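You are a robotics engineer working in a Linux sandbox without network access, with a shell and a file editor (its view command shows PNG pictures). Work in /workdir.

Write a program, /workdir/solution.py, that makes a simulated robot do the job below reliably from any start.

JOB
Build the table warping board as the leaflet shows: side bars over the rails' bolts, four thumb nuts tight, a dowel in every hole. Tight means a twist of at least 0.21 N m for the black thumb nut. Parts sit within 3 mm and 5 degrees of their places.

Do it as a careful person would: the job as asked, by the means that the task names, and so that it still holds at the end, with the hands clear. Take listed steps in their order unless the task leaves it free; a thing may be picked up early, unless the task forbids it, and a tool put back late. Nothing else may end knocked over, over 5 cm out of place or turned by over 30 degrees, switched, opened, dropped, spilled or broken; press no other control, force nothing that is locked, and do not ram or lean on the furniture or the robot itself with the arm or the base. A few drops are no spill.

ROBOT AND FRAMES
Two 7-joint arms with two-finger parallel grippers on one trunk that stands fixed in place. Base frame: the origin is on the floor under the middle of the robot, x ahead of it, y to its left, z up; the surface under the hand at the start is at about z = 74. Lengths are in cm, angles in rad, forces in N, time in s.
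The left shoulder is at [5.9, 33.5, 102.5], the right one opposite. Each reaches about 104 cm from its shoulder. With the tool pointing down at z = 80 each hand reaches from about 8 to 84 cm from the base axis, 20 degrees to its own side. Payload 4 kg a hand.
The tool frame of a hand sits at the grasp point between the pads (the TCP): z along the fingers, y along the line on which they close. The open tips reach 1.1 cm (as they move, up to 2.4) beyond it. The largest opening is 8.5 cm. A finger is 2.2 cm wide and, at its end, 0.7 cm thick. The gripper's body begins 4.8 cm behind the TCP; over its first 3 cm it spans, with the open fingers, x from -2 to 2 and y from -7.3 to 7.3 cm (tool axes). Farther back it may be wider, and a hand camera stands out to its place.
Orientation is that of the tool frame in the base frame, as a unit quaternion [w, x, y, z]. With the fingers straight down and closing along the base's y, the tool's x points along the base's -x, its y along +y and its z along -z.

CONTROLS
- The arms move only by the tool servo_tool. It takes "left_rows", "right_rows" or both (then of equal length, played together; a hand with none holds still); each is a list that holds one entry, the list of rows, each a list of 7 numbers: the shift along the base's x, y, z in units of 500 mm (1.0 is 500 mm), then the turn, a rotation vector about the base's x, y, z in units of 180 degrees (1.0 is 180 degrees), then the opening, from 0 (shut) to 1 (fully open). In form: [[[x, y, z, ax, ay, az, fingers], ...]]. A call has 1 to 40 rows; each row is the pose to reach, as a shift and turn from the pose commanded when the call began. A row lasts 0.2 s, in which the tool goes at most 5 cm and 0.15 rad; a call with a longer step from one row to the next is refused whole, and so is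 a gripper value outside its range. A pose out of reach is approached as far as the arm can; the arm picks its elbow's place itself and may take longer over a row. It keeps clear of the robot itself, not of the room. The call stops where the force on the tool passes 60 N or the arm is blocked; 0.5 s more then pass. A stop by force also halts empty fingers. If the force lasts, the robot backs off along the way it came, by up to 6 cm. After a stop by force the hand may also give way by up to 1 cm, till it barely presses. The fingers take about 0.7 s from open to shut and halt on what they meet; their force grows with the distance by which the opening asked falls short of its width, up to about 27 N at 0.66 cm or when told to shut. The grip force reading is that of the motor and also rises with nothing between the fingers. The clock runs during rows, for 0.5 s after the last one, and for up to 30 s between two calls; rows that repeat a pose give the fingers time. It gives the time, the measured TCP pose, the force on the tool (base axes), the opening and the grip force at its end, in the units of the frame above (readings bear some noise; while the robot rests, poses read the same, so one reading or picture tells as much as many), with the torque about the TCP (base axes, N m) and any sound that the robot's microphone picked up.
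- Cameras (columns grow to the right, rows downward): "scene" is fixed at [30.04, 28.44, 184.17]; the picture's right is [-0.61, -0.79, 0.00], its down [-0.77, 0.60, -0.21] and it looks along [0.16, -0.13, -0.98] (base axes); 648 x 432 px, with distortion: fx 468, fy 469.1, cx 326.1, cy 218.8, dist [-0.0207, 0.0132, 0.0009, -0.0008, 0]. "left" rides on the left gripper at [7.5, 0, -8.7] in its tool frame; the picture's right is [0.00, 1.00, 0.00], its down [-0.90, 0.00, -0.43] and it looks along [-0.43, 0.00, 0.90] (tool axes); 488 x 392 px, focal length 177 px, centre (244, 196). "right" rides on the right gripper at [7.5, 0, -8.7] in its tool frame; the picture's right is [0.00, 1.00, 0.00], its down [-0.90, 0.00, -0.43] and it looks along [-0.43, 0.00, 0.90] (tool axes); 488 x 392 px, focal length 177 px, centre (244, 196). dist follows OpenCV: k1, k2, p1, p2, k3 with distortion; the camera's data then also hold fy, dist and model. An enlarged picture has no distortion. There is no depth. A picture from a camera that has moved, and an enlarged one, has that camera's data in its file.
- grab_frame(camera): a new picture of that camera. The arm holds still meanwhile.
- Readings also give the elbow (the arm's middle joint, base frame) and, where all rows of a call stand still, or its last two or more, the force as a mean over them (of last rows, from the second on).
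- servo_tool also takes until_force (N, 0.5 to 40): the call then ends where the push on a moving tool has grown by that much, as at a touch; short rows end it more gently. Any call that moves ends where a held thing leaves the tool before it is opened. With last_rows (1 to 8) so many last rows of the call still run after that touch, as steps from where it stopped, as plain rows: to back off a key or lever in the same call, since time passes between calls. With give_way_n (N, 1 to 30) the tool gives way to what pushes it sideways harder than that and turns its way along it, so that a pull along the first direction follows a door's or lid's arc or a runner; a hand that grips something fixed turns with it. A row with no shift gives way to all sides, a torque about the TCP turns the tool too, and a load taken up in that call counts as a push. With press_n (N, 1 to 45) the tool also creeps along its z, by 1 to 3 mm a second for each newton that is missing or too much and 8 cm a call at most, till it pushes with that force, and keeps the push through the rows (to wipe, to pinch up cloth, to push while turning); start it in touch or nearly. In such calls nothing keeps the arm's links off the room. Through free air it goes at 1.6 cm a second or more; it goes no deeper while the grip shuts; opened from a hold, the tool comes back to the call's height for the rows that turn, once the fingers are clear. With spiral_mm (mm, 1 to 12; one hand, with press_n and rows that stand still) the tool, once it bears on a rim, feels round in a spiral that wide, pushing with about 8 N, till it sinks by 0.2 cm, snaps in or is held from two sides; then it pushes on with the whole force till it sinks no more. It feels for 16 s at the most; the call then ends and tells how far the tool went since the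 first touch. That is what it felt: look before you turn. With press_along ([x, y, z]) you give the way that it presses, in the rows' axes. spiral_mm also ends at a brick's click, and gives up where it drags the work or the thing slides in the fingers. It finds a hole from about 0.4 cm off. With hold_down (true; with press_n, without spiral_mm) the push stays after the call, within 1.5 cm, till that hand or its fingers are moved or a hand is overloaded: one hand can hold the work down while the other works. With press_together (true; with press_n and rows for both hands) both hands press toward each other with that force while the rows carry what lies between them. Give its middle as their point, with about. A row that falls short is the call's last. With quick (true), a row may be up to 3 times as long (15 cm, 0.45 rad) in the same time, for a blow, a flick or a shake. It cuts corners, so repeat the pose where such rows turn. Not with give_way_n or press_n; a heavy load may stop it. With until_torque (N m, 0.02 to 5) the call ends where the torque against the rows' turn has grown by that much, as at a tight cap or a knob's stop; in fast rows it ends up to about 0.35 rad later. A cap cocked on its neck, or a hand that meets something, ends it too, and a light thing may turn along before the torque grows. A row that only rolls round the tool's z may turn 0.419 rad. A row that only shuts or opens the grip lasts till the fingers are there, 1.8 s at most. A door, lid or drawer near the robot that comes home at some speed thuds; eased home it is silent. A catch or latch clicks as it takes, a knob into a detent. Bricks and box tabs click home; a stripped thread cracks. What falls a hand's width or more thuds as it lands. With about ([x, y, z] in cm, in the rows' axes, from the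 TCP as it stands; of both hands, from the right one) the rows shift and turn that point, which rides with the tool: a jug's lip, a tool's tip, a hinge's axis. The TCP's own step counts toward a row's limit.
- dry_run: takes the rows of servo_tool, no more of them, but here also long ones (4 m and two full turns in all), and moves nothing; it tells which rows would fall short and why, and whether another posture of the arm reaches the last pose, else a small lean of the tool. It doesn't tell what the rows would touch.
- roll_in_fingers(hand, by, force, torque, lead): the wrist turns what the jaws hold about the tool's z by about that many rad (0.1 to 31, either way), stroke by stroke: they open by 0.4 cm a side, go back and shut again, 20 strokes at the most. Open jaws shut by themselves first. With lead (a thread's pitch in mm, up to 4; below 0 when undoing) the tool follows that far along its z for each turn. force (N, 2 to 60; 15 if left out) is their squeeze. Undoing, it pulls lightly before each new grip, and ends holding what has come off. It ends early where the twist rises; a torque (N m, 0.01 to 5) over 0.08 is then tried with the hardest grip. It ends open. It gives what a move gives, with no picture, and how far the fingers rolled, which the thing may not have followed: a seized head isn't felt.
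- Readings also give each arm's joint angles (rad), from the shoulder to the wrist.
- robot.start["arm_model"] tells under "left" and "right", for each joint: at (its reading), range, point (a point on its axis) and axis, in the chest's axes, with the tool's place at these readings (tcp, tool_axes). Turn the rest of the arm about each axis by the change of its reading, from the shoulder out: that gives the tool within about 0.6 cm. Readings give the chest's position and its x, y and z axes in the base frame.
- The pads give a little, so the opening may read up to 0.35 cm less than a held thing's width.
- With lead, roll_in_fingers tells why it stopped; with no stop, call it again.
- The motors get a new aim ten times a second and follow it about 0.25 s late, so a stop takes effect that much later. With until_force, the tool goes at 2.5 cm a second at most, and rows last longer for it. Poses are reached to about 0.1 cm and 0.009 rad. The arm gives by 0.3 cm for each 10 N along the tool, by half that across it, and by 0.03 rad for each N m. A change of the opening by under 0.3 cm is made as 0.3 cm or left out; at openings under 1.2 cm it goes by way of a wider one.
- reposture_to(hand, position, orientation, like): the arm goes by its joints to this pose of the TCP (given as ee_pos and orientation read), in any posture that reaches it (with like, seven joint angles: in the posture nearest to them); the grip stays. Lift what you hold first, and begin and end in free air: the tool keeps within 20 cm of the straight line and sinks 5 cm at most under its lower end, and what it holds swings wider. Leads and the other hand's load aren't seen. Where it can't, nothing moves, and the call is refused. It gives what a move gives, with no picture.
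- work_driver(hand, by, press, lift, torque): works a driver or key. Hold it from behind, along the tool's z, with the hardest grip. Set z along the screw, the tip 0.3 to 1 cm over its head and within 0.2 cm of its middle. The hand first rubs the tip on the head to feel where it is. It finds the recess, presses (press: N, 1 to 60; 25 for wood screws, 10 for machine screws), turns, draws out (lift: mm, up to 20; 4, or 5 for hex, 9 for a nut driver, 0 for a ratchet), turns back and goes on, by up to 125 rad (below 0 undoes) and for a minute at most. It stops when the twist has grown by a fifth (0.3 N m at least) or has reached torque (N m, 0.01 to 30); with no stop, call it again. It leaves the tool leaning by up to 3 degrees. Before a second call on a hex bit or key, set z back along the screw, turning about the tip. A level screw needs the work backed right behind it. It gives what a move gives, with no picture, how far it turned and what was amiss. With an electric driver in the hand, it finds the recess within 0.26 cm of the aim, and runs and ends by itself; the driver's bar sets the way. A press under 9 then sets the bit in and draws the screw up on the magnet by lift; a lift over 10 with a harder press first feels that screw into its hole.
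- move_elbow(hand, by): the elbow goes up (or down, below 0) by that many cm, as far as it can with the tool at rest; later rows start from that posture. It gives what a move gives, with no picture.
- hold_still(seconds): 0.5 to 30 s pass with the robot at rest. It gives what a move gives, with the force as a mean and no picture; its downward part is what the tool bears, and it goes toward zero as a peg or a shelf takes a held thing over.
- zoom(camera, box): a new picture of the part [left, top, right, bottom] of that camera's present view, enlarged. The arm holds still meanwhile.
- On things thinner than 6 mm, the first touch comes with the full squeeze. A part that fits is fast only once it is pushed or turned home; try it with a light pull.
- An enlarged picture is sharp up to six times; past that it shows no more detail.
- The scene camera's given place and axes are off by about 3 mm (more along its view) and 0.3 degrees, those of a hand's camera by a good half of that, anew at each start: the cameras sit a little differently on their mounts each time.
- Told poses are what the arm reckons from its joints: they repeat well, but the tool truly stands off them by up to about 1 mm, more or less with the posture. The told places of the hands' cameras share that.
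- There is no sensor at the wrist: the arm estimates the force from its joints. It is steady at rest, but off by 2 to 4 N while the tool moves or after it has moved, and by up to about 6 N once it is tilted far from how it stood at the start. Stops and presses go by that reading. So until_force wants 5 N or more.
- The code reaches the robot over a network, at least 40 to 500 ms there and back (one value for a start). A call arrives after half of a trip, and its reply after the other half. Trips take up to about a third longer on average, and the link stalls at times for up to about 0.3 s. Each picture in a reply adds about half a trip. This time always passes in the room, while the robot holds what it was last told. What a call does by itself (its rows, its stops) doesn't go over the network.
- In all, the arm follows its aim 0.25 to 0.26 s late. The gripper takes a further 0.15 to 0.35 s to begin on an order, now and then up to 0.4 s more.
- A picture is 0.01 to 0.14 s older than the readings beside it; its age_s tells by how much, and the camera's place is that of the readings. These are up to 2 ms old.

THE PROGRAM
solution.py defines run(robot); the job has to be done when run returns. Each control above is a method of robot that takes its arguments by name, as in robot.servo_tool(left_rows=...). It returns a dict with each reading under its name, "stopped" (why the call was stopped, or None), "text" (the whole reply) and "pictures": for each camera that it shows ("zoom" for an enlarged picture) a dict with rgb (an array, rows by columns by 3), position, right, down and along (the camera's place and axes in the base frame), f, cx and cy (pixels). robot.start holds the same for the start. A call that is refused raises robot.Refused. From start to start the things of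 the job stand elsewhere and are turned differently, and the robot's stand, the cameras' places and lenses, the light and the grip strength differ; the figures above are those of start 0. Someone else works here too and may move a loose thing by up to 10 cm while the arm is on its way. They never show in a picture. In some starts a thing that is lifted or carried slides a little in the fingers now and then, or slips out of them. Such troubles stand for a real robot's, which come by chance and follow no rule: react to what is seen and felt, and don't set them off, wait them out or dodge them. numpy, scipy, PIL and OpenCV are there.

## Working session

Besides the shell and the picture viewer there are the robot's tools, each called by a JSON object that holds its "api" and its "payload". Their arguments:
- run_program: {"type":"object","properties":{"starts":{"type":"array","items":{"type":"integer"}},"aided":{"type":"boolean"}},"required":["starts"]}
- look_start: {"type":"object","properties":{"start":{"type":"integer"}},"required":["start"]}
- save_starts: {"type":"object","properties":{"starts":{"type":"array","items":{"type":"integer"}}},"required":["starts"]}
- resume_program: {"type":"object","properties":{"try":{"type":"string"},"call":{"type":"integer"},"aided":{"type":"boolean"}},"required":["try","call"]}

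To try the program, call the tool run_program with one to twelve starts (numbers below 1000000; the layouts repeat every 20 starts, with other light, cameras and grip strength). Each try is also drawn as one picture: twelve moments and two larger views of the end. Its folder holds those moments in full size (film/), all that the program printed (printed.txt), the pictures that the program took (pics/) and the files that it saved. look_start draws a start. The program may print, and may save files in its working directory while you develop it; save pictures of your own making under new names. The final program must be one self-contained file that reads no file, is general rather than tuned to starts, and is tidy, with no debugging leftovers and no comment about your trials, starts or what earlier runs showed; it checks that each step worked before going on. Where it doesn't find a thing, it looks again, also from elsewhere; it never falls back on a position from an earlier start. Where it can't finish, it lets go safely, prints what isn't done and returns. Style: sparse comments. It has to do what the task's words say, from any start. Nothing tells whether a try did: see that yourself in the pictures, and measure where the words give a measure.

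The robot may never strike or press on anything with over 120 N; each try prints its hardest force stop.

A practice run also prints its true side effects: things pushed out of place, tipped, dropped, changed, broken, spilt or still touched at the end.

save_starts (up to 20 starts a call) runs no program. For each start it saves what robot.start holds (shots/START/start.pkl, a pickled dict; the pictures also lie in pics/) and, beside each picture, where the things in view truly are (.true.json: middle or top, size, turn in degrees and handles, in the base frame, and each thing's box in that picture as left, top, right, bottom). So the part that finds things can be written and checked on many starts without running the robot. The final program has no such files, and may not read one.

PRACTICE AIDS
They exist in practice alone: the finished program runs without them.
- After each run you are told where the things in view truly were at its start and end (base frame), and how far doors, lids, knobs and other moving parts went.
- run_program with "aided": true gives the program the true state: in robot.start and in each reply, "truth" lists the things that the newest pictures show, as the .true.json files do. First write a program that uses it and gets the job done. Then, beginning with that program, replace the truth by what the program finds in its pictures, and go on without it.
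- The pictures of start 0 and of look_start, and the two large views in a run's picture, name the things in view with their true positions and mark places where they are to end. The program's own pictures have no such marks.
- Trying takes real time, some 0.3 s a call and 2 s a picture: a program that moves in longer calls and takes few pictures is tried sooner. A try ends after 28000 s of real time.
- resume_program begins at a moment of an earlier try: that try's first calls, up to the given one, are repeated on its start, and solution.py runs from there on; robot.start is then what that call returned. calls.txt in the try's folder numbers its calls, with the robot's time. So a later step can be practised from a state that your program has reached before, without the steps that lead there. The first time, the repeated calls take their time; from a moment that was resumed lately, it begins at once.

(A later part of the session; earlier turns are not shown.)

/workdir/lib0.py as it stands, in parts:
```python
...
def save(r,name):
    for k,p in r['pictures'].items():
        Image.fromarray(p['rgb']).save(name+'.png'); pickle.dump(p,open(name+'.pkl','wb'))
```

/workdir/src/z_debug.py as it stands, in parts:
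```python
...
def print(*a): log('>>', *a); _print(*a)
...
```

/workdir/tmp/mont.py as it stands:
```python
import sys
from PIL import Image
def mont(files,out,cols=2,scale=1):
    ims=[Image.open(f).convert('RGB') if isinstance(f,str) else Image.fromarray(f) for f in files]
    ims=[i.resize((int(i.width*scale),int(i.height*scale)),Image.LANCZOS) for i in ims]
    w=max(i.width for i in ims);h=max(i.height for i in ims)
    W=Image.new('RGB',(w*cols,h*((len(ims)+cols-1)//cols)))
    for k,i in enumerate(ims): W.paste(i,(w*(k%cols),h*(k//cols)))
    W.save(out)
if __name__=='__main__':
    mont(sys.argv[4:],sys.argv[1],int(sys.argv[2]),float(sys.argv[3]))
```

{"api": "run_program", "payload": {"starts": [0,7,19,13], "aided": true}}

```text
start 0: the program ran to its end; ended at 1408 s after 482 calls; force stops 0; side effects: none; picture: runs/026_start0/film.png
truly, at the start (base frame, cm): head rail middle [59.4, 15.5, 75.7], turned -90.0 degrees; foot rail middle [48.0, 40.4, 76.3], turned -3.0 degrees; side bar middle [48.4, 47.4, 75.8], turned -93.0 degrees; side bar middle [48.7, 54.4, 75.8], turned -93.0 degrees; birch dowel middle [49.5, -10.8, 80.3], turned -90.0 degrees; birch dowel middle [49.5, -15.3, 80.3], turned -90.0 degrees; birch dowel middle [49.5, -19.8, 80.3], turned -90.0 degrees; birch dowel middle [49.5, -24.3, 80.3], turned -90.0 degrees; birch dowel middle [54.0, -10.8, 80.3], turned -90.0 degrees; birch dowel middle [54.0, -15.3, 80.3], turned -90.0 degrees; birch dowel middle [54.0, -19.8, 80.3], turned -90.0 degrees; birch dowel middle [54.0, -24.3, 80.3], turned -90.0 degrees; birch dowel middle [58.5, -10.8, 80.3], turned -90.0 degrees; birch dowel middle [58.5, -15.3, 80.3], turned -90.0 degrees; birch dowel middle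 [58.5, -19.8, 80.3], turned -90.0 degrees; birch dowel middle [58.5, -24.3, 80.3], turned -90.0 degrees
truly, at the end (base frame, cm): head rail middle [52.6, 15.9, 75.7], turned -85.0 degrees; foot rail middle [28.7, 13.5, 75.7], turned -85.0 degrees; side bar middle [42.1, -1.3, 75.2], turned -84.0 degrees; side bar middle [39.3, 30.6, 75.2], turned -84.0 degrees; birch dowel middle [49.5, -10.7, 80.3], turned -90.0 degrees; birch dowel middle [49.5, -15.2, 80.3], turned -90.0 degrees; birch dowel middle [49.5, -19.7, 80.3], turned -90.0 degrees; birch dowel middle [49.5, -24.2, 80.3], turned -90.0 degrees; birch dowel middle [54.0, -10.7, 80.3], turned -90.0 degrees; birch dowel middle [54.0, -15.2, 80.3], turned -90.0 degrees; birch dowel middle [54.0, -19.7, 80.3], turned -90.0 degrees; birch dowel middle [54.0, -24.2, 80.3], turned -90.0 degrees; birch dowel middle [58.5, -10.7, 80.3], turned -90.0 degrees; birch dowel middle [58.5, -15.2, 80.3], turned -90.0 degrees; birch dowel middle [58.5, -19.7, 80.3], turned -90.0 degrees; birch dowel middle [58.5, -24.2, 80.3], turned -90.0 degrees
Not done: the thumb nuts, the dowels (the bolt is not where it was).

start 7: the program ran to its end; ended at 1493 s after 564 calls; force stops 0; side effects: none; picture: runs/026_start7/film.png
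truly, at the start (base frame, cm): head rail middle [52.0, 11.7, 75.7], turned -121.0 degrees; foot rail middle [45.2, 35.9, 76.3], turned -3.0 degrees; side bar middle [45.6, 42.9, 75.8], turned -93.0 degrees; side bar middle [45.2, 52.8, 75.8], turned 95.0 degrees; birch dowel middle [44.5, -15.8, 80.3], turned -90.0 degrees; birch dowel middle [44.5, -20.3, 80.3], turned -90.0 degrees; birch dowel middle [44.5, -24.8, 80.3], turned -90.0 degrees; birch dowel middle [44.5, -29.3, 80.3], turned -90.0 degrees; birch dowel middle [49.0, -15.8, 80.3], turned -90.0 degrees; birch dowel middle [49.0, -20.3, 80.3], turned -90.0 degrees; birch dowel middle [49.0, -24.8, 80.3], turned -90.0 degrees; birch dowel middle [49.0, -29.3, 80.3], turned -90.0 degrees; birch dowel middle [53.5, -15.8, 80.3], turned -90.0 degrees; birch dowel middle [53.5, -20.3, 80.3], turned -90.0 degrees; birch dowel middle [53.5, -24.8, 80.3], turned -90.0 degrees; birch dowel middle [53.5, -29.3, 80.3], turned -90.0 degrees
truly, at the end (base frame, cm): head rail middle [42.7, 13.2, 75.7], turned -74.0 degrees; foot rail middle [19.7, 6.5, 75.7], turned -74.0 degrees; side bar middle [35.7, -5.6, 75.2], turned -74.0 degrees; side bar middle [26.9, 25.2, 75.2], turned 106.0 degrees; birch dowel middle [44.5, -15.8, 80.3], turned -90.0 degrees; birch dowel middle [44.5, -20.3, 80.3], turned -90.0 degrees; birch dowel middle [44.5, -24.8, 80.3], turned -90.0 degrees; birch dowel middle [44.5, -29.3, 80.3], turned -90.0 degrees; birch dowel middle [49.0, -15.8, 80.3], turned -90.0 degrees; birch dowel middle [49.0, -20.3, 80.3], turned -90.0 degrees; birch dowel middle [49.0, -24.8, 80.3], turned -90.0 degrees; birch dowel middle [49.0, -29.3, 80.3], turned -90.0 degrees; birch dowel middle [53.5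, -15.7, 80.3], turned -90.0 degrees; birch dowel middle [53.5, -20.2, 80.3], turned -90.0 degrees; birch dowel middle [53.5, -24.7, 80.3], turned -90.0 degrees; birch dowel middle [53.5, -29.2, 80.3], turned -90.0 degrees
Not done: the thumb nuts, the dowels (the bolt is not where it was).

start 19: the program ran to its end; ended at 1603 s after 520 calls; force stops 0; side effects: none; picture: runs/026_start19/film.png
truly, at the start (base frame, cm): head rail middle [48.2, 20.1, 75.7], turned 88.0 degrees; foot rail middle [46.4, 46.1, 76.3], turned 178.0 degrees; side bar middle [45.4, 53.9, 75.8], turned -90.0 degrees; side bar middle [40.0, 63.4, 75.8], turned 87.0 degrees; birch dowel middle [39.5, -5.7, 80.3], turned -90.0 degrees; birch dowel middle [39.5, -10.2, 80.3], turned -90.0 degrees; birch dowel middle [39.5, -14.7, 80.3], turned -90.0 degrees; birch dowel middle [39.5, -19.2, 80.3], turned -90.0 degrees; birch dowel middle [44.0, -5.7, 80.3], turned -90.0 degrees; birch dowel middle [44.0, -10.2, 80.3], turned -90.0 degrees; birch dowel middle [44.0, -14.7, 80.3], turned -90.0 degrees; birch dowel middle [44.0, -19.2, 80.3], turned -90.0 degrees; birch dowel middle [48.5, -5.7, 80.3], turned -90.0 degrees; birch dowel middle [48.5, -10.2, 80.3], turned -90.0 degrees; birch dowel middle [48.5, -14.7, 80.3], turned -90.0 degrees; birch dowel middle [48.5, -19.2, 80.3], turned -90.0 degrees
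truly, at the end (base frame, cm): head rail middle [55.1, 18.4, 76.0], turned -82.0 degrees; foot rail middle [31.4, 14.8, 76.0], turned -82.0 degrees; side bar middle [45.6, 0.8, 75.7], turned -81.0 degrees; side bar middle [41.0, 32.5, 75.3], turned 99.0 degrees; birch dowel middle [39.5, -5.7, 80.3], turned -90.0 degrees; birch dowel middle [39.5, -10.2, 80.3], turned -90.0 degrees; birch dowel middle [39.5, -14.7, 80.3], turned -90.0 degrees; birch dowel middle [39.5, -19.2, 80.3], turned -90.0 degrees; birch dowel middle [44.0, -5.7, 80.3], turned -90.0 degrees; birch dowel middle [44.0, -10.2, 80.3], turned -90.0 degrees; birch dowel middle [44.0, -14.7, 80.3], turned -90.0 degrees; birch dowel middle [44.0, -19.2, 80.3], turned -90.0 degrees; birch dowel middle [48.5, -5.7, 80.3], turned -90.0 degrees; birch dowel middle [48.5, -10.2, 80.3], turned -90.0 degrees; birch dowel middle [48.5, -14.7, 80.3], turned -90.0 degrees; birch dowel middle [48.5, -19.2, 80.3], turned -90.0 degrees
Not done: the thumb nuts, the dowels (the frame is not where it was).

start 13: the program ran to its end; ended at 1760 s after 615 calls; force stops 0; side effects: none; picture: runs/026_start13/film.png
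truly, at the start (base frame, cm): head rail middle [50.5, 11.8, 75.7], turned -91.0 degrees; foot rail middle [45.0, 42.8, 76.3], turned -4.0 degrees; side bar middle [45.6, 49.8, 75.8], turned -94.0 degrees; side bar middle [46.1, 56.7, 75.8], turned -94.0 degrees; birch dowel middle [39.5, -10.7, 80.3], turned -90.0 degrees; birch dowel middle [39.5, -15.2, 80.3], turned -90.0 degrees; birch dowel middle [39.5, -19.7, 80.3], turned -90.0 degrees; birch dowel middle [39.5, -24.2, 80.3], turned -90.0 degrees; birch dowel middle [44.0, -10.7, 80.3], turned -90.0 degrees; birch dowel middle [44.0, -15.2, 80.3], turned -90.0 degrees; birch dowel middle [44.0, -19.7, 80.3], turned -90.0 degrees; birch dowel middle [44.0, -24.2, 80.3], turned -90.0 degrees; birch dowel middle [48.5, -10.7, 80.3], turned -90.0 degrees; birch dowel middle [48.5, -15.2, 80.3], turned -90.0 degrees; birch dowel middle [48.5, -19.7, 80.3], turned -90.0 degrees; birch dowel middle [48.5, -24.2, 80.3], turned -90.0 degrees
truly, at the end (base frame, cm): head rail middle [50.3, 14.3, 75.7], turned -90.0 degrees; foot rail middle [26.5, 14.1, 75.7], turned -90.0 degrees; side bar middle [38.5, -1.8, 75.2], turned -89.0 degrees; side bar middle [38.3, 30.2, 75.2], turned -89.0 degrees; birch dowel middle [50.4, 14.3, 80.1], turned -77.0 degrees; birch dowel middle [26.5, 6.0, 80.1], turned -56.0 degrees; birch dowel middle [33.4, 24.5, 76.0], turned -115.0 degrees; birch dowel middle [39.9, -22.9, 80.3], turned -78.0 degrees; birch dowel middle [50.3, 19.4, 80.1], turned -58.0 degrees; birch dowel middle [31.7, 30.2, 80.1], turned -41.0 degrees; birch dowel middle [40.5, 30.2, 80.1], turned -41.0 degrees; birch dowel middle [44.0, -23.4, 80.3], turned -87.0 degrees; birch dowel middle [50.3, 24.4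, 80.1], turned -56.0 degrees; birch dowel middle [36.1, 30.2, 80.1], turned -47.0 degrees; birch dowel middle [44.9, 30.4, 80.1], turned -43.0 degrees; birch dowel middle [48.5, -23.3, 80.3], turned -88.0 degrees
Not done: the dowels (the dowel has moved).
```

```bash
cd /workdir && cat lg; W=170 ./lg 026_start0 | head -120
```

```text
#!/bin/bash
# ./lg RUN [pattern]  : log without arm readings
f=$(ls -d /workdir/runs/$1*| head -1)/log.txt
grep -v '^  ' $f | cut -c1-${W:-200}
rack 12 [[49.7, -19.8], [49.8, -15.4], [54.2, -19.9], [54.1, -10.9], [49.7, -10.9], [54.1, -15.4], [58.6, -10.9], [58.7, -15.4], [58.7, -19.9], [58.7, -24.2], [49.9, -24.
nut? [ 61.4  -29.09  75.8 ] 2.1196942
nut? [ 40.34 -15.22  75.8 ] 1.4665816
nut? [ 45.34 -22.62  75.8 ] 1.3381767
nut? [37.86 -7.   75.8 ] 1.8847772
located right [48.268, 47.418, 74.489] -2.63 0.001
calib 28 [-0.03  0.01 -0.07 -0.    0.    0.    0.06 -0.01  0.12 -0.  ] 0.024255573960246777
located head [59.367, 15.61, 74.02] -90.2 0.0
site [59.37 15.61 74.02] -90.20285622191778
located head [59.316, 15.501, 74.054] -90.17 0.0
located foot [48.009, 40.427, 74.582] -2.65 0.001
shows 1.0
carry 39 [79.3, 79.3, 79.3, 79.3, 79.3, 80.5, 81.9, 81.9, 81.9, 81.9, 81.9, 81.9, 80.5, 80.5, 80.5, 80.5, 80.5, 80.5, 80.5, 80.5, 80.5, 80.5, 80.5, 80.5, 80.5, 80.5, 80.5
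held 0.9615384615384616 [ 0.05 -0.   -0.02] 0.0031012231337016645
settled 2 0.064
down -0.06525459009016571
frame True [59.3, 15.54, 73.98] -90.16 ('foot', [0.05, -23.97], 0.17)
located right [48.322, 47.439, 74.585] -2.65 0.0
shows 1.0
carry 32 [79.3, 79.3, 79.2, 79.2, 79.2, 79.2, 79.2, 79.2, 79.2, 81.8, 81.8, 81.8, 81.8, 81.8, 81.8, 81.8, 80.4, 80.4, 80.4, 80.4, 80.4, 80.4, 80.4, 80.4, 80.4, 81.8, 81.8
held 0.9736842105263158 [ 0.04  0.   -0.  ] 0.0035897496203460156
settled 1 0.053
down 0.03047965734867547
frame True [59.26, 15.54, 74.02] -90.16 ('foot', [0.05, -23.93], 0.2) ('right', [16.04, -11.96], 0.36)
located left [48.655, 54.455, 74.554] -2.62 0.0
shows 1.0
carry 21 [79.3, 79.3, 79.3, 79.3, 79.3, 79.3, 79.3, 79.3, 79.3, 79.3, 79.3, 79.3, 79.3, 81.9, 81.9, 81.9, 81.9, 81.9, 81.9, 81.9, 81.9]
held 0.9736842105263158 [0.09 0.01 0.05] 0.002311079769986605
settled 1 0.03
down -0.024847544654053866
frame True [59.25, 15.55, 74.02] -89.97 ('foot', [-0.02, -23.94], 0.12) ('right', [16.03, -11.97], 0.17) ('left', [-15.95, -12.0], -0.01)
STATE 98
located right [47.27, -0.502, 74.002] 0.1 0.002
calib 28 [ 0.2  -0.07  0.08  0.    0.    0.    0.02  0.08 -0.01 -0.  ] 0.014004181422688082
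rack 12 [[49.8, -19.8], [54.3, -10.8], [49.8, -15.4], [49.8, -10.8], [54.3, -15.2], [54.3, -19.8], [58.7, -10.8], [58.7, -24.2], [58.7, -15.2], [58.7, -19.8], [54.3, -24.
STATE 120
frame True [59.26, 15.53, 74.01] -90.0 ('foot', [-0.03, -23.93], 0.11) ('right', [16.01, -11.97], 0.16) ('left', [-15.95, -12.0], -0.0)
nut 1 [ 61.84 -28.95  75.63] 0.99
nut 2 [ 61.82 -28.95  75.46] 0.028 0.88
plan right 3.4 [ 61.82 -28.95  76.72] [270.   0.   0.] 0 211.75480776491162 None
nut 3 [-0.04 -0.01  0.07] 0.94
carry 17 [85.3, 88.5, 88.5, 88.5, 85.3, 85.3, 85.3, 83.6, 85.3, 85.3, 85.3, 85.3, 83.7, 81.2, 81.5, 81.5, 81.5]
in hand [ 0.01 -0.01 -0.04] 0.007 0.98 [-1.76 -1.06  3.62]
bolt [0.04 0.04 0.  ] 0.9
settled 2 0.04
nut down -0.3438684775482641
in hand [-0.04 -0.    0.07] 0.002 1.0 [0.03 0.   2.12]
nut 1 [59.32 -0.41 78.51] 0.87
nut 2 [59.31 -0.4  78.65] 0.232 0.77
on bolt [0.04 0.06 2.24]
rolled 5.1 5.1 0 [ 0.04  0.01 -0.15]
rolled 5.1 10.2 0 [ 0.01  0.01 -0.11]
rolled 5.1 15.3 0 [ 0.01  0.01 -0.26]
rolled 5.1 20.4 0 [ 0.01 -0.09 -0.32]
rolled 5.1 25.5 0 [-0.03 -0.05 -0.43]
rolled 5.1 30.6 0 [-0.06  0.07 -0.45]
rolled 5.1 35.7 0 [-0.04  0.04 -0.57]
rolled 2.72 38.4 1 [ 0.04  0.01 -0.53]
rolled 0.31 39.4 2 [-0.    0.   -0.62]
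nut 1 [59.32 -0.39 77.92] 0.79
nut 2 [59.3  -0.41 77.74] 0.022 0.77
on bolt [0.02 0.05 1.33]
frame True [59.23, 15.57, 74.05] -89.88 ('foot', [0.0, -23.96], -0.23) ('right', [16.03, -12.05], 0.26) ('left', [-15.98, -11.91], -0.06)
STATE 178
frame True [59.25, 15.59, 74.01] -89.9 ('foot', [0.02, -23.96], -0.22) ('right', [16.04, -12.05], 0.29) ('left', [-15.98, -11.91], -0.05)
nut 1 [ 45.55 -22.47  76.22] 1.0
nut 2 [ 45.53 -22.46  76.03] 0.05 0.88
plan right 3.4 [ 45.19 -22.46  77.7 ] [180.     8.59   0.  ] 0.15 228.33213309450102 None
nut 3 [-0.05  0.01  0.03] 0.9081632653061225
carry 13 [80.6, 80.6, 80.0, 80.0, 80.0, 80.0, 80.0, 80.0, 80.0, 80.3, 81.8, 81.8, 81.8]
in hand [-0.04 -0.02  0.04] 0.003 1.0 [-1.31 -1.46  3.72]
bolt [0.03 0.12 0.  ] 0.83
settled 0 0.02
nut down -0.30673706016390545
in hand [-0.01  0.    0.03] 0.002 1.0 [-0.05 -0.04  2.12]
nut 1 [35.19 -0.44 78.49] 0.91
nut 2 [35.17 -0.45 78.35] 0.027 0.91
on bolt [-0.07  0.06  1.93]
rolled 5.1 5.1 0 [-0.01 -0.01 -0.06]
rolled 5.1 10.2 0 [ 0.03 -0.01 -0.18]
rolled 5.1 15.3 0 [ 0.04 -0.07 -0.23]
rolled 5.1 20.4 0 [-0.08 -0.04 -0.32]
rolled 5.1 25.5 0 [ 0.06 -0.06 -0.44]
rolled 5.1 30.6 0 [-0.07 -0.05 -0.55]
rolled 5.1 35.7 0 [-0.01 -0.04 -0.48]
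rolled 2.76 38.4 1 [-0.09  0.04 -0.59]
rolled 0.02 39.4 2 [-0.08 -0.04 -0.63]
nut 1 [35.11 -0.6  77.85] 0.82
nut 2 [35.1  -0.57 77.91] 0.046 0.83
on bolt [-0.14 -0.06  1.5 ]
STATE 230
frame True [59.21, 15.52, 74.02] -89.88 ('foot', [0.12, -23.97], -0.52) ('right', [16.03, -12.05], 0.24) ('left', [-15.95, -11.91], 0.11)
nut 1 [37.87 -6.86 75.78] 0.88
nut 2 [37.88 -6.82 75.39] 0.157 0.85
plan left 4.2 [38.05 -6.62 77.03] [135.05   0.64   8.99] 0 177.8143608461281 None
nut 3 [0.   0.01 0.05] 0.95
carry 23 [80.1, 80.6, 80.6, 80.6, 80.6, 80.6, 80.6, 80.3, 79.4, 79.4, 79.4, 79.3, 79.3, 79.3, 79.3, 79.3, 79.3, 79.3, 79.8, 80.5, 81.9, 81.9, 81.9]
in hand [-0.03  0.01  0.13] 0.045 0.94 [-1.98  0.04  3.83]
bolt [0.05 0.02 0.  ] 0.82
settled 2 0.039
nut down -0.3699925013046452
in hand [-0.03 -0.01  0.03] 0.005 0.98 [ 0.02 -0.01  2.06]
nut 1 [59.24 31.53 78.45] 0.83
nut 2 [59.24 31.55 78.39] 0.05 0.82
on bolt [0.02 0.04 1.97]
rolled 5.1 5.1 0 [-0.03 -0.02 -0.05]
rolled 5.1 10.2 0 [-0.08  0.06 -0.17]
rolled 5.1 15.3 0 [ 0.   -0.02 -0.2 ]
rolled 5.1 20.4 0 [ 0.03 -0.02 -0.33]
rolled 5.1 25.5 0 [ 0.    0.   -0.37]
rolled 5.1 30.6 0 [-0.01 -0.02 -0.5 ]
rolled 5.1 35.7 0 [-0.01 -0.04 -0.56]
rolled 2.85 38.5 1 [-0.04  0.01 -0.56]
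rolled 0.38 39.5 2 [-0.04  0.04 -0.59]
nut 1 [59.13 31.52 77.87] 0.8
nut 2 [59.16 31.62 77.76] 0.175 0.6
TROUBLE the thumb nut is not on its bolt
nut? [59.45 31.38 75.8 ] 2.3675938
STATE 289
frame True [59.17, 15.62, 74.04] -89.75 ('foot', [0.13, -23.98], -0.47) ('right', [16.04, -12.05], 0.25) ('left', [-15.91, -11.92], 0.06)
```

```bash
cd /workdir && W=150 ./lg 026_start0 | tail -n +121 | grep -v '^rolled' | head -70; for s in 7 19 13; do echo == $s; W=130 ./lg 026_start$s | grep -n -B2 'TROUBLE' | grep -v '^--' | head -24; done
```

```text
nut 1 [59.2  31.58 77.85] 0.79
nut 2 [59.18 31.59 77.76] 0.045 0.8
plan left 4.2 [59.18 31.59 79.41] [180.   0.   0.] 0 177.89302870038318 None
nut 3 [0.05 0.01 0.08] 0.99
carry 3 [81.9, 81.9, 81.9]
in hand [-0.08 -0.    0.06] 0.046 0.97 [-1.92  0.14  3.64]
bolt [0.79 0.49 0.  ] 0.17
TROUBLE the bolt is not where it was
nut? [56.93 31.57 75.8 ] 2.4240701
STATE 315
frame False [59.17, 15.62, 74.04] -89.75 ('foot', [0.13, -23.98], -0.47) ('right', [16.04, -12.05], 0.25) ('left', [-15.91, -11.92], 0.06)
frame True [57.68, 15.7, 74.02] -87.94 ('foot', [0.13, -23.99], -0.47) ('right', [16.04, -12.06], 0.25) ('left', [-15.91, -11.93], 0.06)
nut 1 [57.23 31.69 77.79] 0.79
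nut 2 [57.23 31.69 77.84] 0.045 0.8
plan left 4.2 [57.23 31.69 79.5 ] [180.   0.   0.] 0 177.8947534120284 None
nut 3 [0.03 0.01 0.03] 1.0
carry 3 [82.0, 82.0, 82.0]
in hand [-0.01 -0.01  0.04] 0.053 0.98 [-2.02  0.1   3.74]
bolt [0.73 0.42 0.  ] 0.19
TROUBLE the bolt is not where it was
nut? [54.83 31.57 75.8 ] 2.3997655
STATE 343
frame False [57.68, 15.7, 74.02] -87.94 ('foot', [0.13, -23.99], -0.47) ('right', [16.04, -12.06], 0.25) ('left', [-15.91, -11.93], 0.06)
frame True [56.0, 15.75, 74.0] -86.65 ('foot', [0.15, -23.99], -0.52) ('right', [16.05, -12.06], 0.27) ('left', [-15.92, -11.93], 0.05)
nut 1 [55.19 31.68 77.78] 0.78
nut 2 [55.17 31.7  77.64] 0.063 0.81
plan left 4.2 [55.17 31.7  79.29] [180.   0.   0.] 0 177.84377287739588 None
nut 3 [-0.    0.02  0.11] 0.97
carry 3 [81.9, 81.9, 81.9]
in hand [-0.01  0.    0.17] 0.072 0.95 [-1.94  0.08  3.85]
bolt [0.76 0.79 0.  ] 0.21
TROUBLE the bolt is not where it was
nut? [52.91 31.71 75.8 ] 2.37537
STATE 371
frame False [56.0, 15.75, 74.0] -86.65 ('foot', [0.15, -23.99], -0.52) ('right', [16.05, -12.06], 0.27) ('left', [-15.92, -11.93], 0.05)
frame True [54.27, 15.83, 74.01] -85.54 ('foot', [0.15, -23.99], -0.47) ('right', [16.05, -12.06], 0.26) ('left', [-15.92, -11.93], 0.07)
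nut 1 [53.14 31.79 77.8 ] 0.79
nut 2 [53.13 31.79 77.7 ] 0.054 0.8
plan left 4.2 [53.13 31.79 79.36] [180.   0.   0.] 0 177.8265347245713 None
nut 3 [ 0.05 -0.    0.1 ] 0.96
carry 3 [81.9, 81.9, 81.9]
in hand [ 0.   -0.01  0.1 ] 0.066 0.95 [-1.99  0.09  3.83]
bolt [0.76 0.48 0.  ] 0.18
TROUBLE the bolt is not where it was
nut? [50.76 31.82 75.8 ] 2.413361
STATE 399
frame False [54.27, 15.83, 74.01] -85.54 ('foot', [0.15, -23.99], -0.47) ('right', [16.05, -12.06], 0.26) ('left', [-15.92, -11.93], 0.07)
frame True [52.55, 15.89, 74.01] -84.48 ('foot', [0.16, -23.99], -0.48) ('right', [16.05, -12.06], 0.26) ('left', [-15.92, -11.93], 0.06)
nut 1 [51.07 31.78 77.87] 0.77
nut 2 [51.1  31.84 77.85] 0.124 0.66
nut 1 [ 40.74 -15.12  76.2 ] 1.0
nut 2 [ 40.72 -15.13  75.94] 0.028 0.93
plan left 4.2 [ 40.72 -15.13  77.2 ] [120.   0.   0.] 0 177.76986652338996 None
nut 3 [-0.04 -0.11  0.14] 0.97
carry 25 [78.8, 78.8, 78.8, 78.8, 80.0, 80.0, 80.0, 80.0, 80.0, 80.0, 80.0, 79.1, 78.8, 78.8, 78.8, 78.8, 78.8, 78.8, 79.8, 80.0, 80.0, 80.5, 81.4, 81
in hand [-0.03 -0.01  0.05] 0.007 0.98 [-1.98  0.11  3.76]
bolt [ 0.6  -0.57  0.  ] 0.18
TROUBLE the bolt is not where it was
nut? [51.04 31.64 75.8 ] 1.8298537
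nut? [48.24 32.04 75.8 ] 1.5371687
STATE 434
frame True [52.54, 15.9, 74.0] -84.5 ('foot', [0.16, -23.99], -0.47) ('right', [16.05, -12.05], 0.28) ('left', [-15.91, -11.93], 0.08)
nut 1 [48.64 31.95 78.32] 0.78
nut 2 [48.23 31.94 77.92] 0.65 0.95
plan left 4.2 [47.76 31.87 79.6 ] [172.48  19.82  -4.33] -0.3 177.79207745688814 None
nut 3 [ 0.02 -0.04  0.12] 0.92
carry 10 [81.6, 81.7, 81.7, 81.8, 81.8, 81.8, 81.8, 81.8, 81.8, 81.8]
in hand [-0.02  0.   -0.  ] 0.009 0.98 [-1.96  0.03  3.67]
bolt [ 0.12 -0.43  0.  ] 0.19
TROUBLE the bolt is not where it was
== 7
61-nut 1 [52.19 -5.51 78.32] 0.88
62-nut 2 [52.13 -5.58 78.43] 0.061 0.58
63:TROUBLE the thumb nut is not on its bolt
152-nut 1 [52.12 26.51 77.85] 0.78
153-nut 2 [52.07 26.5  78.06] 0.016 0.67
154:TROUBLE the thumb nut is not on its bolt
163-in hand [ 0.05  0.   -0.09] 0.008 0.94 [-2.01  0.36  3.54]
164-bolt [0.72 0.58 0.  ] 0.15
165:TROUBLE the bolt is not where it was
175-in hand [ 0.04  0.02 -0.1 ] 0.014 0.97 [-1.94  0.33  3.58]
176-bolt [0.75 0.49 0.  ] 0.14
177:TROUBLE the bolt is not where it was
187-in hand [-0.02  0.    0.02] 0.016 0.92 [-1.93  0.34  3.7 ]
188-bolt [0.73 0.23 0.  ] 0.16
189:TROUBLE the bolt is not where it was
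199-in hand [-0.01  0.   -0.09] 0.017 0.98 [-1.94  0.35  3.56]
200-bolt [0.72 0.63 0.  ] 0.14
201:TROUBLE the bolt is not where it was
211-in hand [-0.03 -0.   -0.06] 0.022 0.95 [-1.97  0.37  3.64]
212-bolt [0.7  0.56 0.  ] 0.17
213:TROUBLE the bolt is not where it was
223-in hand [-0.03  0.01  0.01] 0.017 0.9 [-1.9   0.32  3.67]
224-bolt [0.73 0.55 0.  ] 0.18
225:TROUBLE the bolt is not where it was
== 19
156-nut 1 [30.58 36.77 77.9 ] 0.8
157-nut 2 [30.52 36.72 77.75] 0.03 0.63
158:TROUBLE the thumb nut is not on its bolt
168-in hand [ 0.3   0.02 -0.1 ] 0.032 1.0 [-0.97 -2.14  3.63]
169-bolt [0.59 0.6  0.  ] 0.28
170:TROUBLE the bolt is not where it was
181-in hand [ 0.04  0.01 -0.07] 0.057 0.95 [-0.   -2.04  3.65]
182-bolt [-0.49  0.7   0.  ] 0.29
183:TROUBLE the bolt is not where it was
195-in hand [-0.04  0.03 -0.03] 0.029 0.97 [-0.17 -1.93  3.79]
196-bolt [-0.21  0.63  0.  ] 0.24
197:TROUBLE the bolt is not where it was
202-located head [55.247, 18.353, 74.446] -81.43 0.026
203-frame False [55.25, 18.35, 74.45] -81.43 ('foot', [0.11, -23.89], -0.19) ('right', [16.04, -11.92], 0.3) ('left', [-15.91, -11.94]
204:TROUBLE the frame is not where it was
212-located head [55.262, 18.364, 74.476] -81.4 0.028
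213-frame False [55.26, 18.36, 74.48] -81.4 ('foot', [0.11, -23.89], -0.19) ('right', [16.04, -11.92], 0.3) ('left', [-15.91, -11.94],
214:TROUBLE the frame is not where it was
218-located head [55.213, 18.366, 74.461] -81.42 0.028
219-frame False [55.21, 18.37, 74.46] -81.42 ('foot', [0.11, -23.89], -0.19) ('right', [16.04, -11.92], 0.3) ('left', [-15.91, -11.94]
220:TROUBLE the frame is not where it was
224-located head [55.217, 18.321, 74.474] -81.44 0.027
225-frame False [55.22, 18.32, 74.47] -81.44 ('foot', [0.11, -23.89], -0.19) ('right', [16.04, -11.92], 0.3) ('left', [-15.91, -11.94]
226:TROUBLE the frame is not where it was
== 13
134-plan right 4.2 [ 27.59 -18.17  77.5 ] [210.   0.   0.] 0 252.05665651815175 None
135-nut 3 [0. 0. 0.] 0.0
136:TROUBLE the thumb nut has moved
231-in rack [-0.21  0.   -0.2 ] 0.525 [-0.25  0.07 -0.01] 0.057 0.88 0.88
232-carry 27 [88.0, 88.0, 88.0, 88.0, 88.0, 88.0, 88.0, 88.0, 88.0, 88.0, 88.0, 88.0, 88.0, 86.6, 86.6, 86.6, 86.6, 86.6, 86.6, 86.6, 
233:TROUBLE the load is not in the fingers
259-in rack [-0.26  0.05 -0.2 ] 0.475 [-0.32  0.06 -0.01] 0.013 0.94 0.77
260-carry 15 [88.0, 88.0, 88.0, 88.0, 88.0, 88.0, 88.0, 88.0, 88.0, 88.0, 88.0, 88.0, 88.0, 88.0, 88.0]
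261:TROUBLE the load is not in the fingers
265-DOWEL ('right', 0) right [ 40.66 -22.26  85.8 ] [197.91   0.  ] 230.57853011537455
266-in rack [ 0.74  0.18 -0.2 ] 0.35 [ 0.69  0.1  -0.  ] 0.038 0.25 0.44
267:TROUBLE the dowel has moved
271-DOWEL ('right', 0) right [ 40.66 -22.14  85.8 ] [198.09   0.  ] 230.4484061528737
272-in rack [-0.04  0.03 -0.2 ] 0.6 [-0.11  0.01  0.  ] 0.004 0.18 0.88
273:TROUBLE the dowel has moved
277-DOWEL ('right', 0) right [ 40.62 -22.18  85.8 ] [198.05   0.  ] 230.55921855703076
278-in rack [-0.06  0.06 -0.2 ] 0.55 [-0.12  0.06  0.  ] 0.01 0.18 0.88
279:TROUBLE the dowel has moved
283-DOWEL ('right', 0) right [ 40.62 -22.1   85.8 ] [198.17   0.  ] 230.59337947673208
284-in rack [-0.05 -0.01 -0.2 ] 0.5 [-0.1  -0.03  0.  ] 0.01 0.19 0.87
285:TROUBLE the dowel has moved
289-DOWEL ('right', 0) right [ 40.62 -22.1   85.8 ] [198.17   0.  ] 230.26160714767065
290-in rack [-0.09  0.01 -0.2 ] 0.5 [-0.13  0.    0.  ] 0.021 0.19 0.86
291:TROUBLE the dowel has moved
```

```bash
cd /workdir && f=runs/026_start13/log.txt; n=$(grep -n 'TROUBLE the load' $f | head -1 | cut -d: -f1); sed -n "$((n-14)),$((n+6))p" $f | cut -c1-260; n=$(grep -n 'TROUBLE the load' $f | tail -1 | cut -d: -f1); echo; sed -n "$((n-14)),$((n+6))p" $f | cut -c1-260; grep -n -A3 -B3 'nut 2 \[59.16 31.62' runs/026_start0/log.txt | cut -c1-150;  grep -n -B8 'nut 3 \[0. 0. 0.\]' $f | cut -c1-200
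```

```text
  view 123
stands [0.06 0.02 0.07] 0.043 0.99 0.99
STATE 497
DOWEL ('left', 2) left [ 39.77 -19.78  85.8 ] [122.41   0.  ] 174.59329894686914
  [1545] l [ 39.44 -16.24  90.7 ] [126.3  -0.2  -0.1] F [ 0.1  3.1 -1. ] M [-0.38, -0.16, 0.04] w 2.76 j [ 0.8  0.8 -0.5  1.1  0.4  1.3 -0.3] 
  [1546] l [ 39.77 -19.76  90.68] [122.7  -0.4  -0. ] F [ 0.3  1.4 -0.6] M [-0.03, -0.05, -0.04] w 2.76 j [ 0.8  0.9 -0.5  0.9  0.4  1.4 -0.2] 
  view 124
in rack [-0.21  0.   -0.2 ] 0.525 [-0.25  0.07 -0.01] 0.057 0.88 0.88
  [1547] l [ 39.51 -19.79  88.79] [122.8  -0.3   0.2] F [ 0.5  1.8 -0.1] M [-0.19, -0.16, 0.19] w 2.76 j [ 0.8  0.9 -0.5  1.   0.4  1.3 -0.2] 
  [1549] l [ 39.42 -19.77  85.14] [122.8  -0.3   0.2] F [ 0.3  0.5 -0.2] M [0.06, -0.12, 0.15] w 2.76 j [ 0.8  1.  -0.5  1.   0.4  1.2 -0.2] 
  [1550] l [ 39.47 -19.79  85.2 ] [122.8  -0.2   0.1] F [ 0.3  1.  -0.6] M [-0.07, -0.12, 0.15] w 1.16 j [ 0.8  1.  -0.5  1.   0.4  1.2 -0.2] 
carry 27 [88.0, 88.0, 88.0, 88.0, 88.0, 88.0, 88.0, 88.0, 88.0, 88.0, 88.0, 88.0, 88.0, 86.6, 86.6, 86.6, 86.6, 86.6, 86.6, 86.6, 86.6, 86.6, 86.6, 86.6, 88.0, 88.0, 88.0]
  [1552] l [ 39.47 -19.8   88.03] [122.6  -0.2   0.1] F [ 0.4 -0.4 -2. ] M [0.22, -0.15, 0.01] w 1.16 j [ 0.8  0.9 -0.5  1.   0.4  1.3 -0.2] 
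  [1558] l [40.36 26.45 88.03] [170.6  -0.2   0.1] F [ 0.   0.6 -1.9] M [0.01, -0.23, -0.06] w 0.0 j [-0.1  0.4 -0.3  2.1  0.2  0.8 -0.2] stopped in row 26 (left hand): the held thing left the tool; the commanded pose is now the measured one stopped in row 26 
TROUBLE the load is not in the fingers
  [1559] l [40.36 26.45 90.55] [170.6  -0.2   0.1] F [-0.5  1.  -3.1] M [0.0, -0.15, 0.05] w 0.0 j [-0.1  0.3 -0.3  2.   0.1  0.8 -0.2] 
  [1562] l [ 34.89  14.34 103.61] [180.5   0.   -0.1] F [-0.2  0.8 -0.5] M [0.06, -0.17, -0.01] w 8.53 j [ 0.2  0.1 -0.4  1.8  0.1  1.3 -0.6] 
  view 125
frame False [50.32, 14.34, 74.21] -89.68 ('foot', [0.1, -23.81], -0.01) ('right', [16.03, -11.93], 0.35) ('left', [-15.95, -11.91], 0.24)
  [1563] l [ 34.88  14.33 103.62] [180.5   0.1  -0.1] F [-0.2  0.8 -0.5] M [0.05, -0.18, 0.0] w 8.53 j [ 0.2  0.1 -0.4  1.8  0.1  1.3 -0.6] 
  view 126

  view 134
stands [0.04 0.02 0.06] 0.04 0.97 0.96
STATE 555
DOWEL ('right', 0) right [ 39.92 -24.26  85.8 ] [195.2   0. ] 230.55489003420243
  [1644] l [ 31.92  60.01 107.9 ] [179.9   0.1   0.3] F [ 0.   0.  -0.9] M [0.16, -0.12, 0.04] w 2.76 j [-0.7  0.2  0.1  1.6 -0.   1.4  0.8] 
  [1647] r [ 39.9  -24.33  90.67] [195.5  -0.2   0.1] F [-1.7 -0.2 -3. ] M [0.08, -0.3, -0.08] w 2.81 j [ 0.4  0.3  0.2  2.  -0.1  0.8  0.1] 
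  view 135
in rack [-0.26  0.05 -0.2 ] 0.475 [-0.32  0.06 -0.01] 0.013 0.94 0.77
  [1648] r [ 39.61 -24.22  88.71] [195.5   0.1   0. ] F [-3.9  2.2 -2. ] M [-0.25, -0.84, -0.07] w 2.81 j [ 0.4  0.3  0.2  2.1 -0.1  0.8  0.1] 
  [1650] r [ 39.61 -24.23  85.16] [195.5   0.1   0. ] F [-3.3  1.8 -3.7] M [-0.12, -0.69, -0.02] w 2.81 j [ 0.4  0.4  0.2  2.1 -0.1  0.6  0.2] 
  [1652] r [ 39.61 -24.23  85.18] [195.5   0.1   0. ] F [-3.2  1.9 -3.5] M [-0.13, -0.67, -0.01] w 1.2 j [ 0.4  0.4  0.2  2.1 -0.1  0.6  0.2] 
carry 15 [88.0, 88.0, 88.0, 88.0, 88.0, 88.0, 88.0, 88.0, 88.0, 88.0, 88.0, 88.0, 88.0, 88.0, 88.0]
  [1653] r [ 39.7  -24.22  88.13] [195.5   0.3   0. ] F [-1.  -0.4  1.1] M [0.2, -0.36, -0.2] w 0.76 j [ 0.4  0.3  0.2  2.1 -0.1  0.7  0.1] 
  [1654] r [ 40.25 -17.68  87.95] [204.3  -0.1   0.3] F [-4.2  0.2 -3.6] M [0.11, -0.77, 0.03] w 0.0 j [ 0.6  0.4  0.2  2.  -0.1  0.8  0.1] stopped in row 4 (right hand): the held thing left the tool; the commanded pose is now the measured one stopped in row 4
TROUBLE the load is not in the fingers
  [1656] r [ 40.2  -17.58  90.42] [204.5   0.1   0.2] F [-1.9  1.8 -2.2] M [-0.09, -0.48, -0.16] w 0.0 j [ 0.6  0.3  0.2  2.  -0.1  0.8  0.1] 
  [1660] r [ 34.08 -44.88 107.94] [180.   -0.2   0. ] F [-1.7  0.5 -2.2] M [0.03, -0.34, -0.09] w 0.0 j [ 0.1 -0.   0.5  1.8  0.   1.4  0.4] 
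  [1663] l [ 34.68  14.18 103.61] [180.3  -0.    0.1] F [-0.1  1.7 -0.7] M [0.06, -0.12, 0.11] w 8.53 j [ 0.1  0.1 -0.6  1.8  0.1  1.3 -0.7] 
  view 136
frame True [50.29, 14.3, 74.2] -89.63 ('foot', [0.04, -23.79], 0.02) ('right', [15.98, -11.93], 0.37) ('left', [-15.99, -11.91], 0.26)
  [1668] l [ 31.98  59.91 108.07] [179.7   0.1   0.3] F [0.4 0.9 0. ] M [-0.03, -0.15, 0.05] w 8.53 j [-0.6  0.2  0.2  1.6 -0.   1.4  0.9] 
399-nut 1 [59.13 31.52 77.87] 0.8
400-  [1099] l [46.3  37.23 93.59] [177.7   0.1  -0. ] F [ 0.  -1.1 -1.2] M [0.11, 0.12, 0.14] w 8.52 j [-0.1  0.3  0.1  1.8 -0.   1.   0.2] 
401-  view 76
402:nut 2 [59.16 31.62 77.76] 0.175 0.6
403-TROUBLE the thumb nut is not on its bolt
404-  [1103] l [ 43.25  37.26 108.02] [179.9   0.3  -0.1] F [ 0.7 -0.4 -2.1] M [0.17, 0.11, 0.0] w 8.52 j [-0.1  0.1  0.1  1.6 -0.   1.4  0.1] 
405-  view 77
454-nut 1 [ 27.57 -18.13  76.15] 1.0
455-  [1078] r [ 21.46 -30.08  91.27] [215.3   0.1  -0.1] F [-2.4  3.  -2.7] M [-0.43, -0.43, -0.06] w 8.53 j [ 0.3 -0.2  0.1  2.5  0.   0.8  0.4] 
456-  view 86
457-nut 2 [ 27.59 -18.17  75.85] 0.048 0.78
458-  view 87
459-plan right 4.2 [ 27.59 -18.17  77.5 ] [210.   0.   0.] 0 252.05665651815175 None
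460-  [1088] r [ 27.51 -18.11  80.5 ] [209.9  -0.    0.1] F [-1.3  0.5 -1.7] M [0.1, -0.4, -0.08] w 4.2 j [ 0.5  0.4 -0.1  2.4  0.1  0.3 -0.2] 
461-  view 88
462:nut 3 [0. 0. 0.] 0.0
```

```bash
cd /workdir && cat tmp/util.py; W=110 ./lg 026_start13 | sed -n '150,232p' | grep -v '^rolled' | grep -v '^carry' | head -70
```

```text
import pickle,glob,sys,numpy as np,cv2
sys.path.insert(0,'/workdir/tmp')
from mont import mont
import importlib.util,types
S=types.ModuleType('S')
exec(''.join(open(f).read() for f in sorted(glob.glob('/workdir/src/[a-y]_*.py'))),S.__dict__)
S.log=print
np.set_printoptions(suppress=True,precision=3,linewidth=180)
def rdir(n):
    n=str(n); r,_,s=n.partition('.')
    return sorted(glob.glob(f'/workdir/runs/{int(r):03d}_'+(f'start{s}' if s else '*')))[0]
def load(f):
    v=S.View.__new__(S.View); v.__dict__.update(pickle.load(open(f,'rb'))); v.rgb=v.rgb.astype(np.float32); return v
def view(n,i): return load(glob.glob(rdir(n)+f'/v{i:03d}*.pkl')[0])
def views(n,ids=None):
    fs=sorted(glob.glob(rdir(n)+'/v[0-9]*.pkl'))
    return [load(f) for i,f in enumerate(fs) if ids is None or i in ids]
def u8(x): return np.clip(np.nan_to_num(x),0,255).astype(np.uint8)
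if __name__=='__main__':
    n=sys.argv[1]; ids=[int(a) for a in sys.argv[3:]]
    ims=[]
    for i in ids:
        im=u8(view(n,i).rgb); cv2.putText(im,str(i),(5,15),0,0.5,(255,255,0)); ims.append(im)
    mont(ims,'/workdir/tmp/m.png',int(sys.argv[2]))
settled 1 0.036
nut down -0.5599641717574086
in hand [-0.02  0.    0.04] 0.004 1.0 [ 0.   -0.03  1.88]
nut 1 [26.46 30.14 78.38] 0.89
nut 2 [26.45 30.16 78.41] 0.066 0.89
on bolt [0.01 0.01 1.82]
nut 1 [26.42 30.13 77.91] 0.84
nut 2 [26.4  30.12 77.72] 0.008 0.86
on bolt [-0.04 -0.03  1.12]
frame True [50.32, 14.34, 74.21] -89.68 ('foot', [0.1, -23.81], -0.01) ('right', [16.03, -11.93], 0.35) ('left
STATE 392
DOWEL ('head', 0) left [ 48.65 -10.78  85.8 ] [133.96   0.  ] 168.29720185451671
in rack [-0.13  0.05 -0.2 ] 0.725 [-0.19  0.13  0.  ] 0.07 0.87 1.0
in hand [-0.03 -0.01  0.19] [-0.1  -0.01 11.19] [0.98 0.89 0.96]
hole [ 0.07 -0.01  0.  ] 1.0
settled 0 0.028
dowel down -0.016228090248790794
pushed -0.016228090248790794
stands [0.02 0.03 0.06] 0.035 0.93 1.0
STATE 408
DOWEL ('head', 1) left [ 44.21 -10.78  85.8 ] [130.83   0.  ] 162.2695699955186
in rack [-0.21  0.05 -0.2 ] 0.65 [-0.26  0.11  0.  ] 0.039 0.83 1.0
in hand [-0.02 -0.02  0.01] [ 0.02  0.01 11.01] [0.96 0.9  1.  ]
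hole [0.06 0.01 0.  ] 1.0
settled 0 0.018
dowel down -0.18444363915535011
pushed -0.1744436391553592
stands [0.05 0.   0.05] 0.043 0.89 1.0
STATE 424
DOWEL ('head', 2) right [ 39.77 -10.78  85.8 ] [213.82   0.  ] 227.09040213160884
in rack [-0.13  0.1  -0.2 ] 0.5 [-0.18  0.09 -0.  ] 0.027 0.88 0.86
in hand [ 0.05  0.01 -0.04] [ 0.02  0.06 10.96] [0.99 0.74 1.  ]
hole [0.14 0.09 0.  ] 1.0
settled 3 0.037
dowel down -0.21398249391970414
pushed -0.22398249391970926
stands [0.07 0.05 0.05] 0.046 0.93 1.0
STATE 444
DOWEL ('foot', 0) right [ 39.77 -15.34  85.8 ] [208.18   0.  ] 242.3908928661604
in rack [-0.14  0.11 -0.2 ] 0.55 [-0.18  0.12 -0.  ] 0.02 0.92 0.97
in hand [ 0.03 -0.01 -0.09] [ 0.07  0.04 10.91] [1.   0.53 1.  ]
hole [0.04 0.09 0.  ] 1.0
settled 0 0.03
dowel down -0.2730532886466961
pushed -0.2930532886466921
stands [0.04 0.06 0.03] 0.043 0.97 1.0
STATE 460
DOWEL ('left', 0) left [ 44.21 -15.22  85.8 ] [128.15   0.  ] 172.57799132946118
in rack [-0.18 -0.04 -0.2 ] 0.525 [-0.23  0.04  0.  ] 0.013 0.9 0.87
in hand [-0.04 -0.04  0.1 ] [-0.05 -0.04 11.1 ] [1.   0.77 0.99]
hole [0.06 0.01 0.  ] 1.0
settled 2 0.014
dowel down -0.4590712357780007
pushed -0.4590712357780007
stands [ 0.05 -0.04  0.08] 0.046 0.99 1.0
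STATE 481
DOWEL ('left', 1) left [ 48.65 -15.22  85.8 ] [131.23   0.  ] 173.7305504702337
in rack [-0.12 -0.04 -0.2 ] 0.525 [-0.17  0.03 -0.01] 0.032 0.89 0.8
in hand [-0.03 -0.02  0.11] [-0.07 -0.03 11.11] [0.99 0.84 1.  ]
hole [0.04 0.02 0.  ] 1.0
settled 0 0.042
dowel down -0.0946431280961122
pushed -0.1046431280961031
stands [0.06 0.02 0.07] 0.043 0.99 0.99
STATE 497
DOWEL ('left', 2) left [ 39.77 -19.78  85.8 ] [122.41   0.  ] 174.59329894686914
in rack [-0.21  0.   -0.2 ] 0.525 [-0.25  0.07 -0.01] 0.057 0.88 0.88
```

```bash
cd /workdir && python3 tmp/util.py 26.0 4 75 76 && cp tmp/m.png tmp/m1.png && python3 tmp/util.py 26.13 4 85 86 87 88 135 139 140 141 && python3 -c "
from PIL import Image
a=Image.open('/workdir/tmp/m1.png');b=Image.open('/workdir/tmp/m.png');print(a.size,b.size)
c=Image.new('RGB',(max(a.size[0],b.size[0]),a.size[1]+b.size[1]));c.paste(a,(0,0));c.paste(b,(0,a.size[1]));c=c.resize((c.size[0]*3//4,c.size[1]*3//4));c.save('/workdir/tmp/m.png')"
```

```text
(1952, 392) (1952, 784)
```

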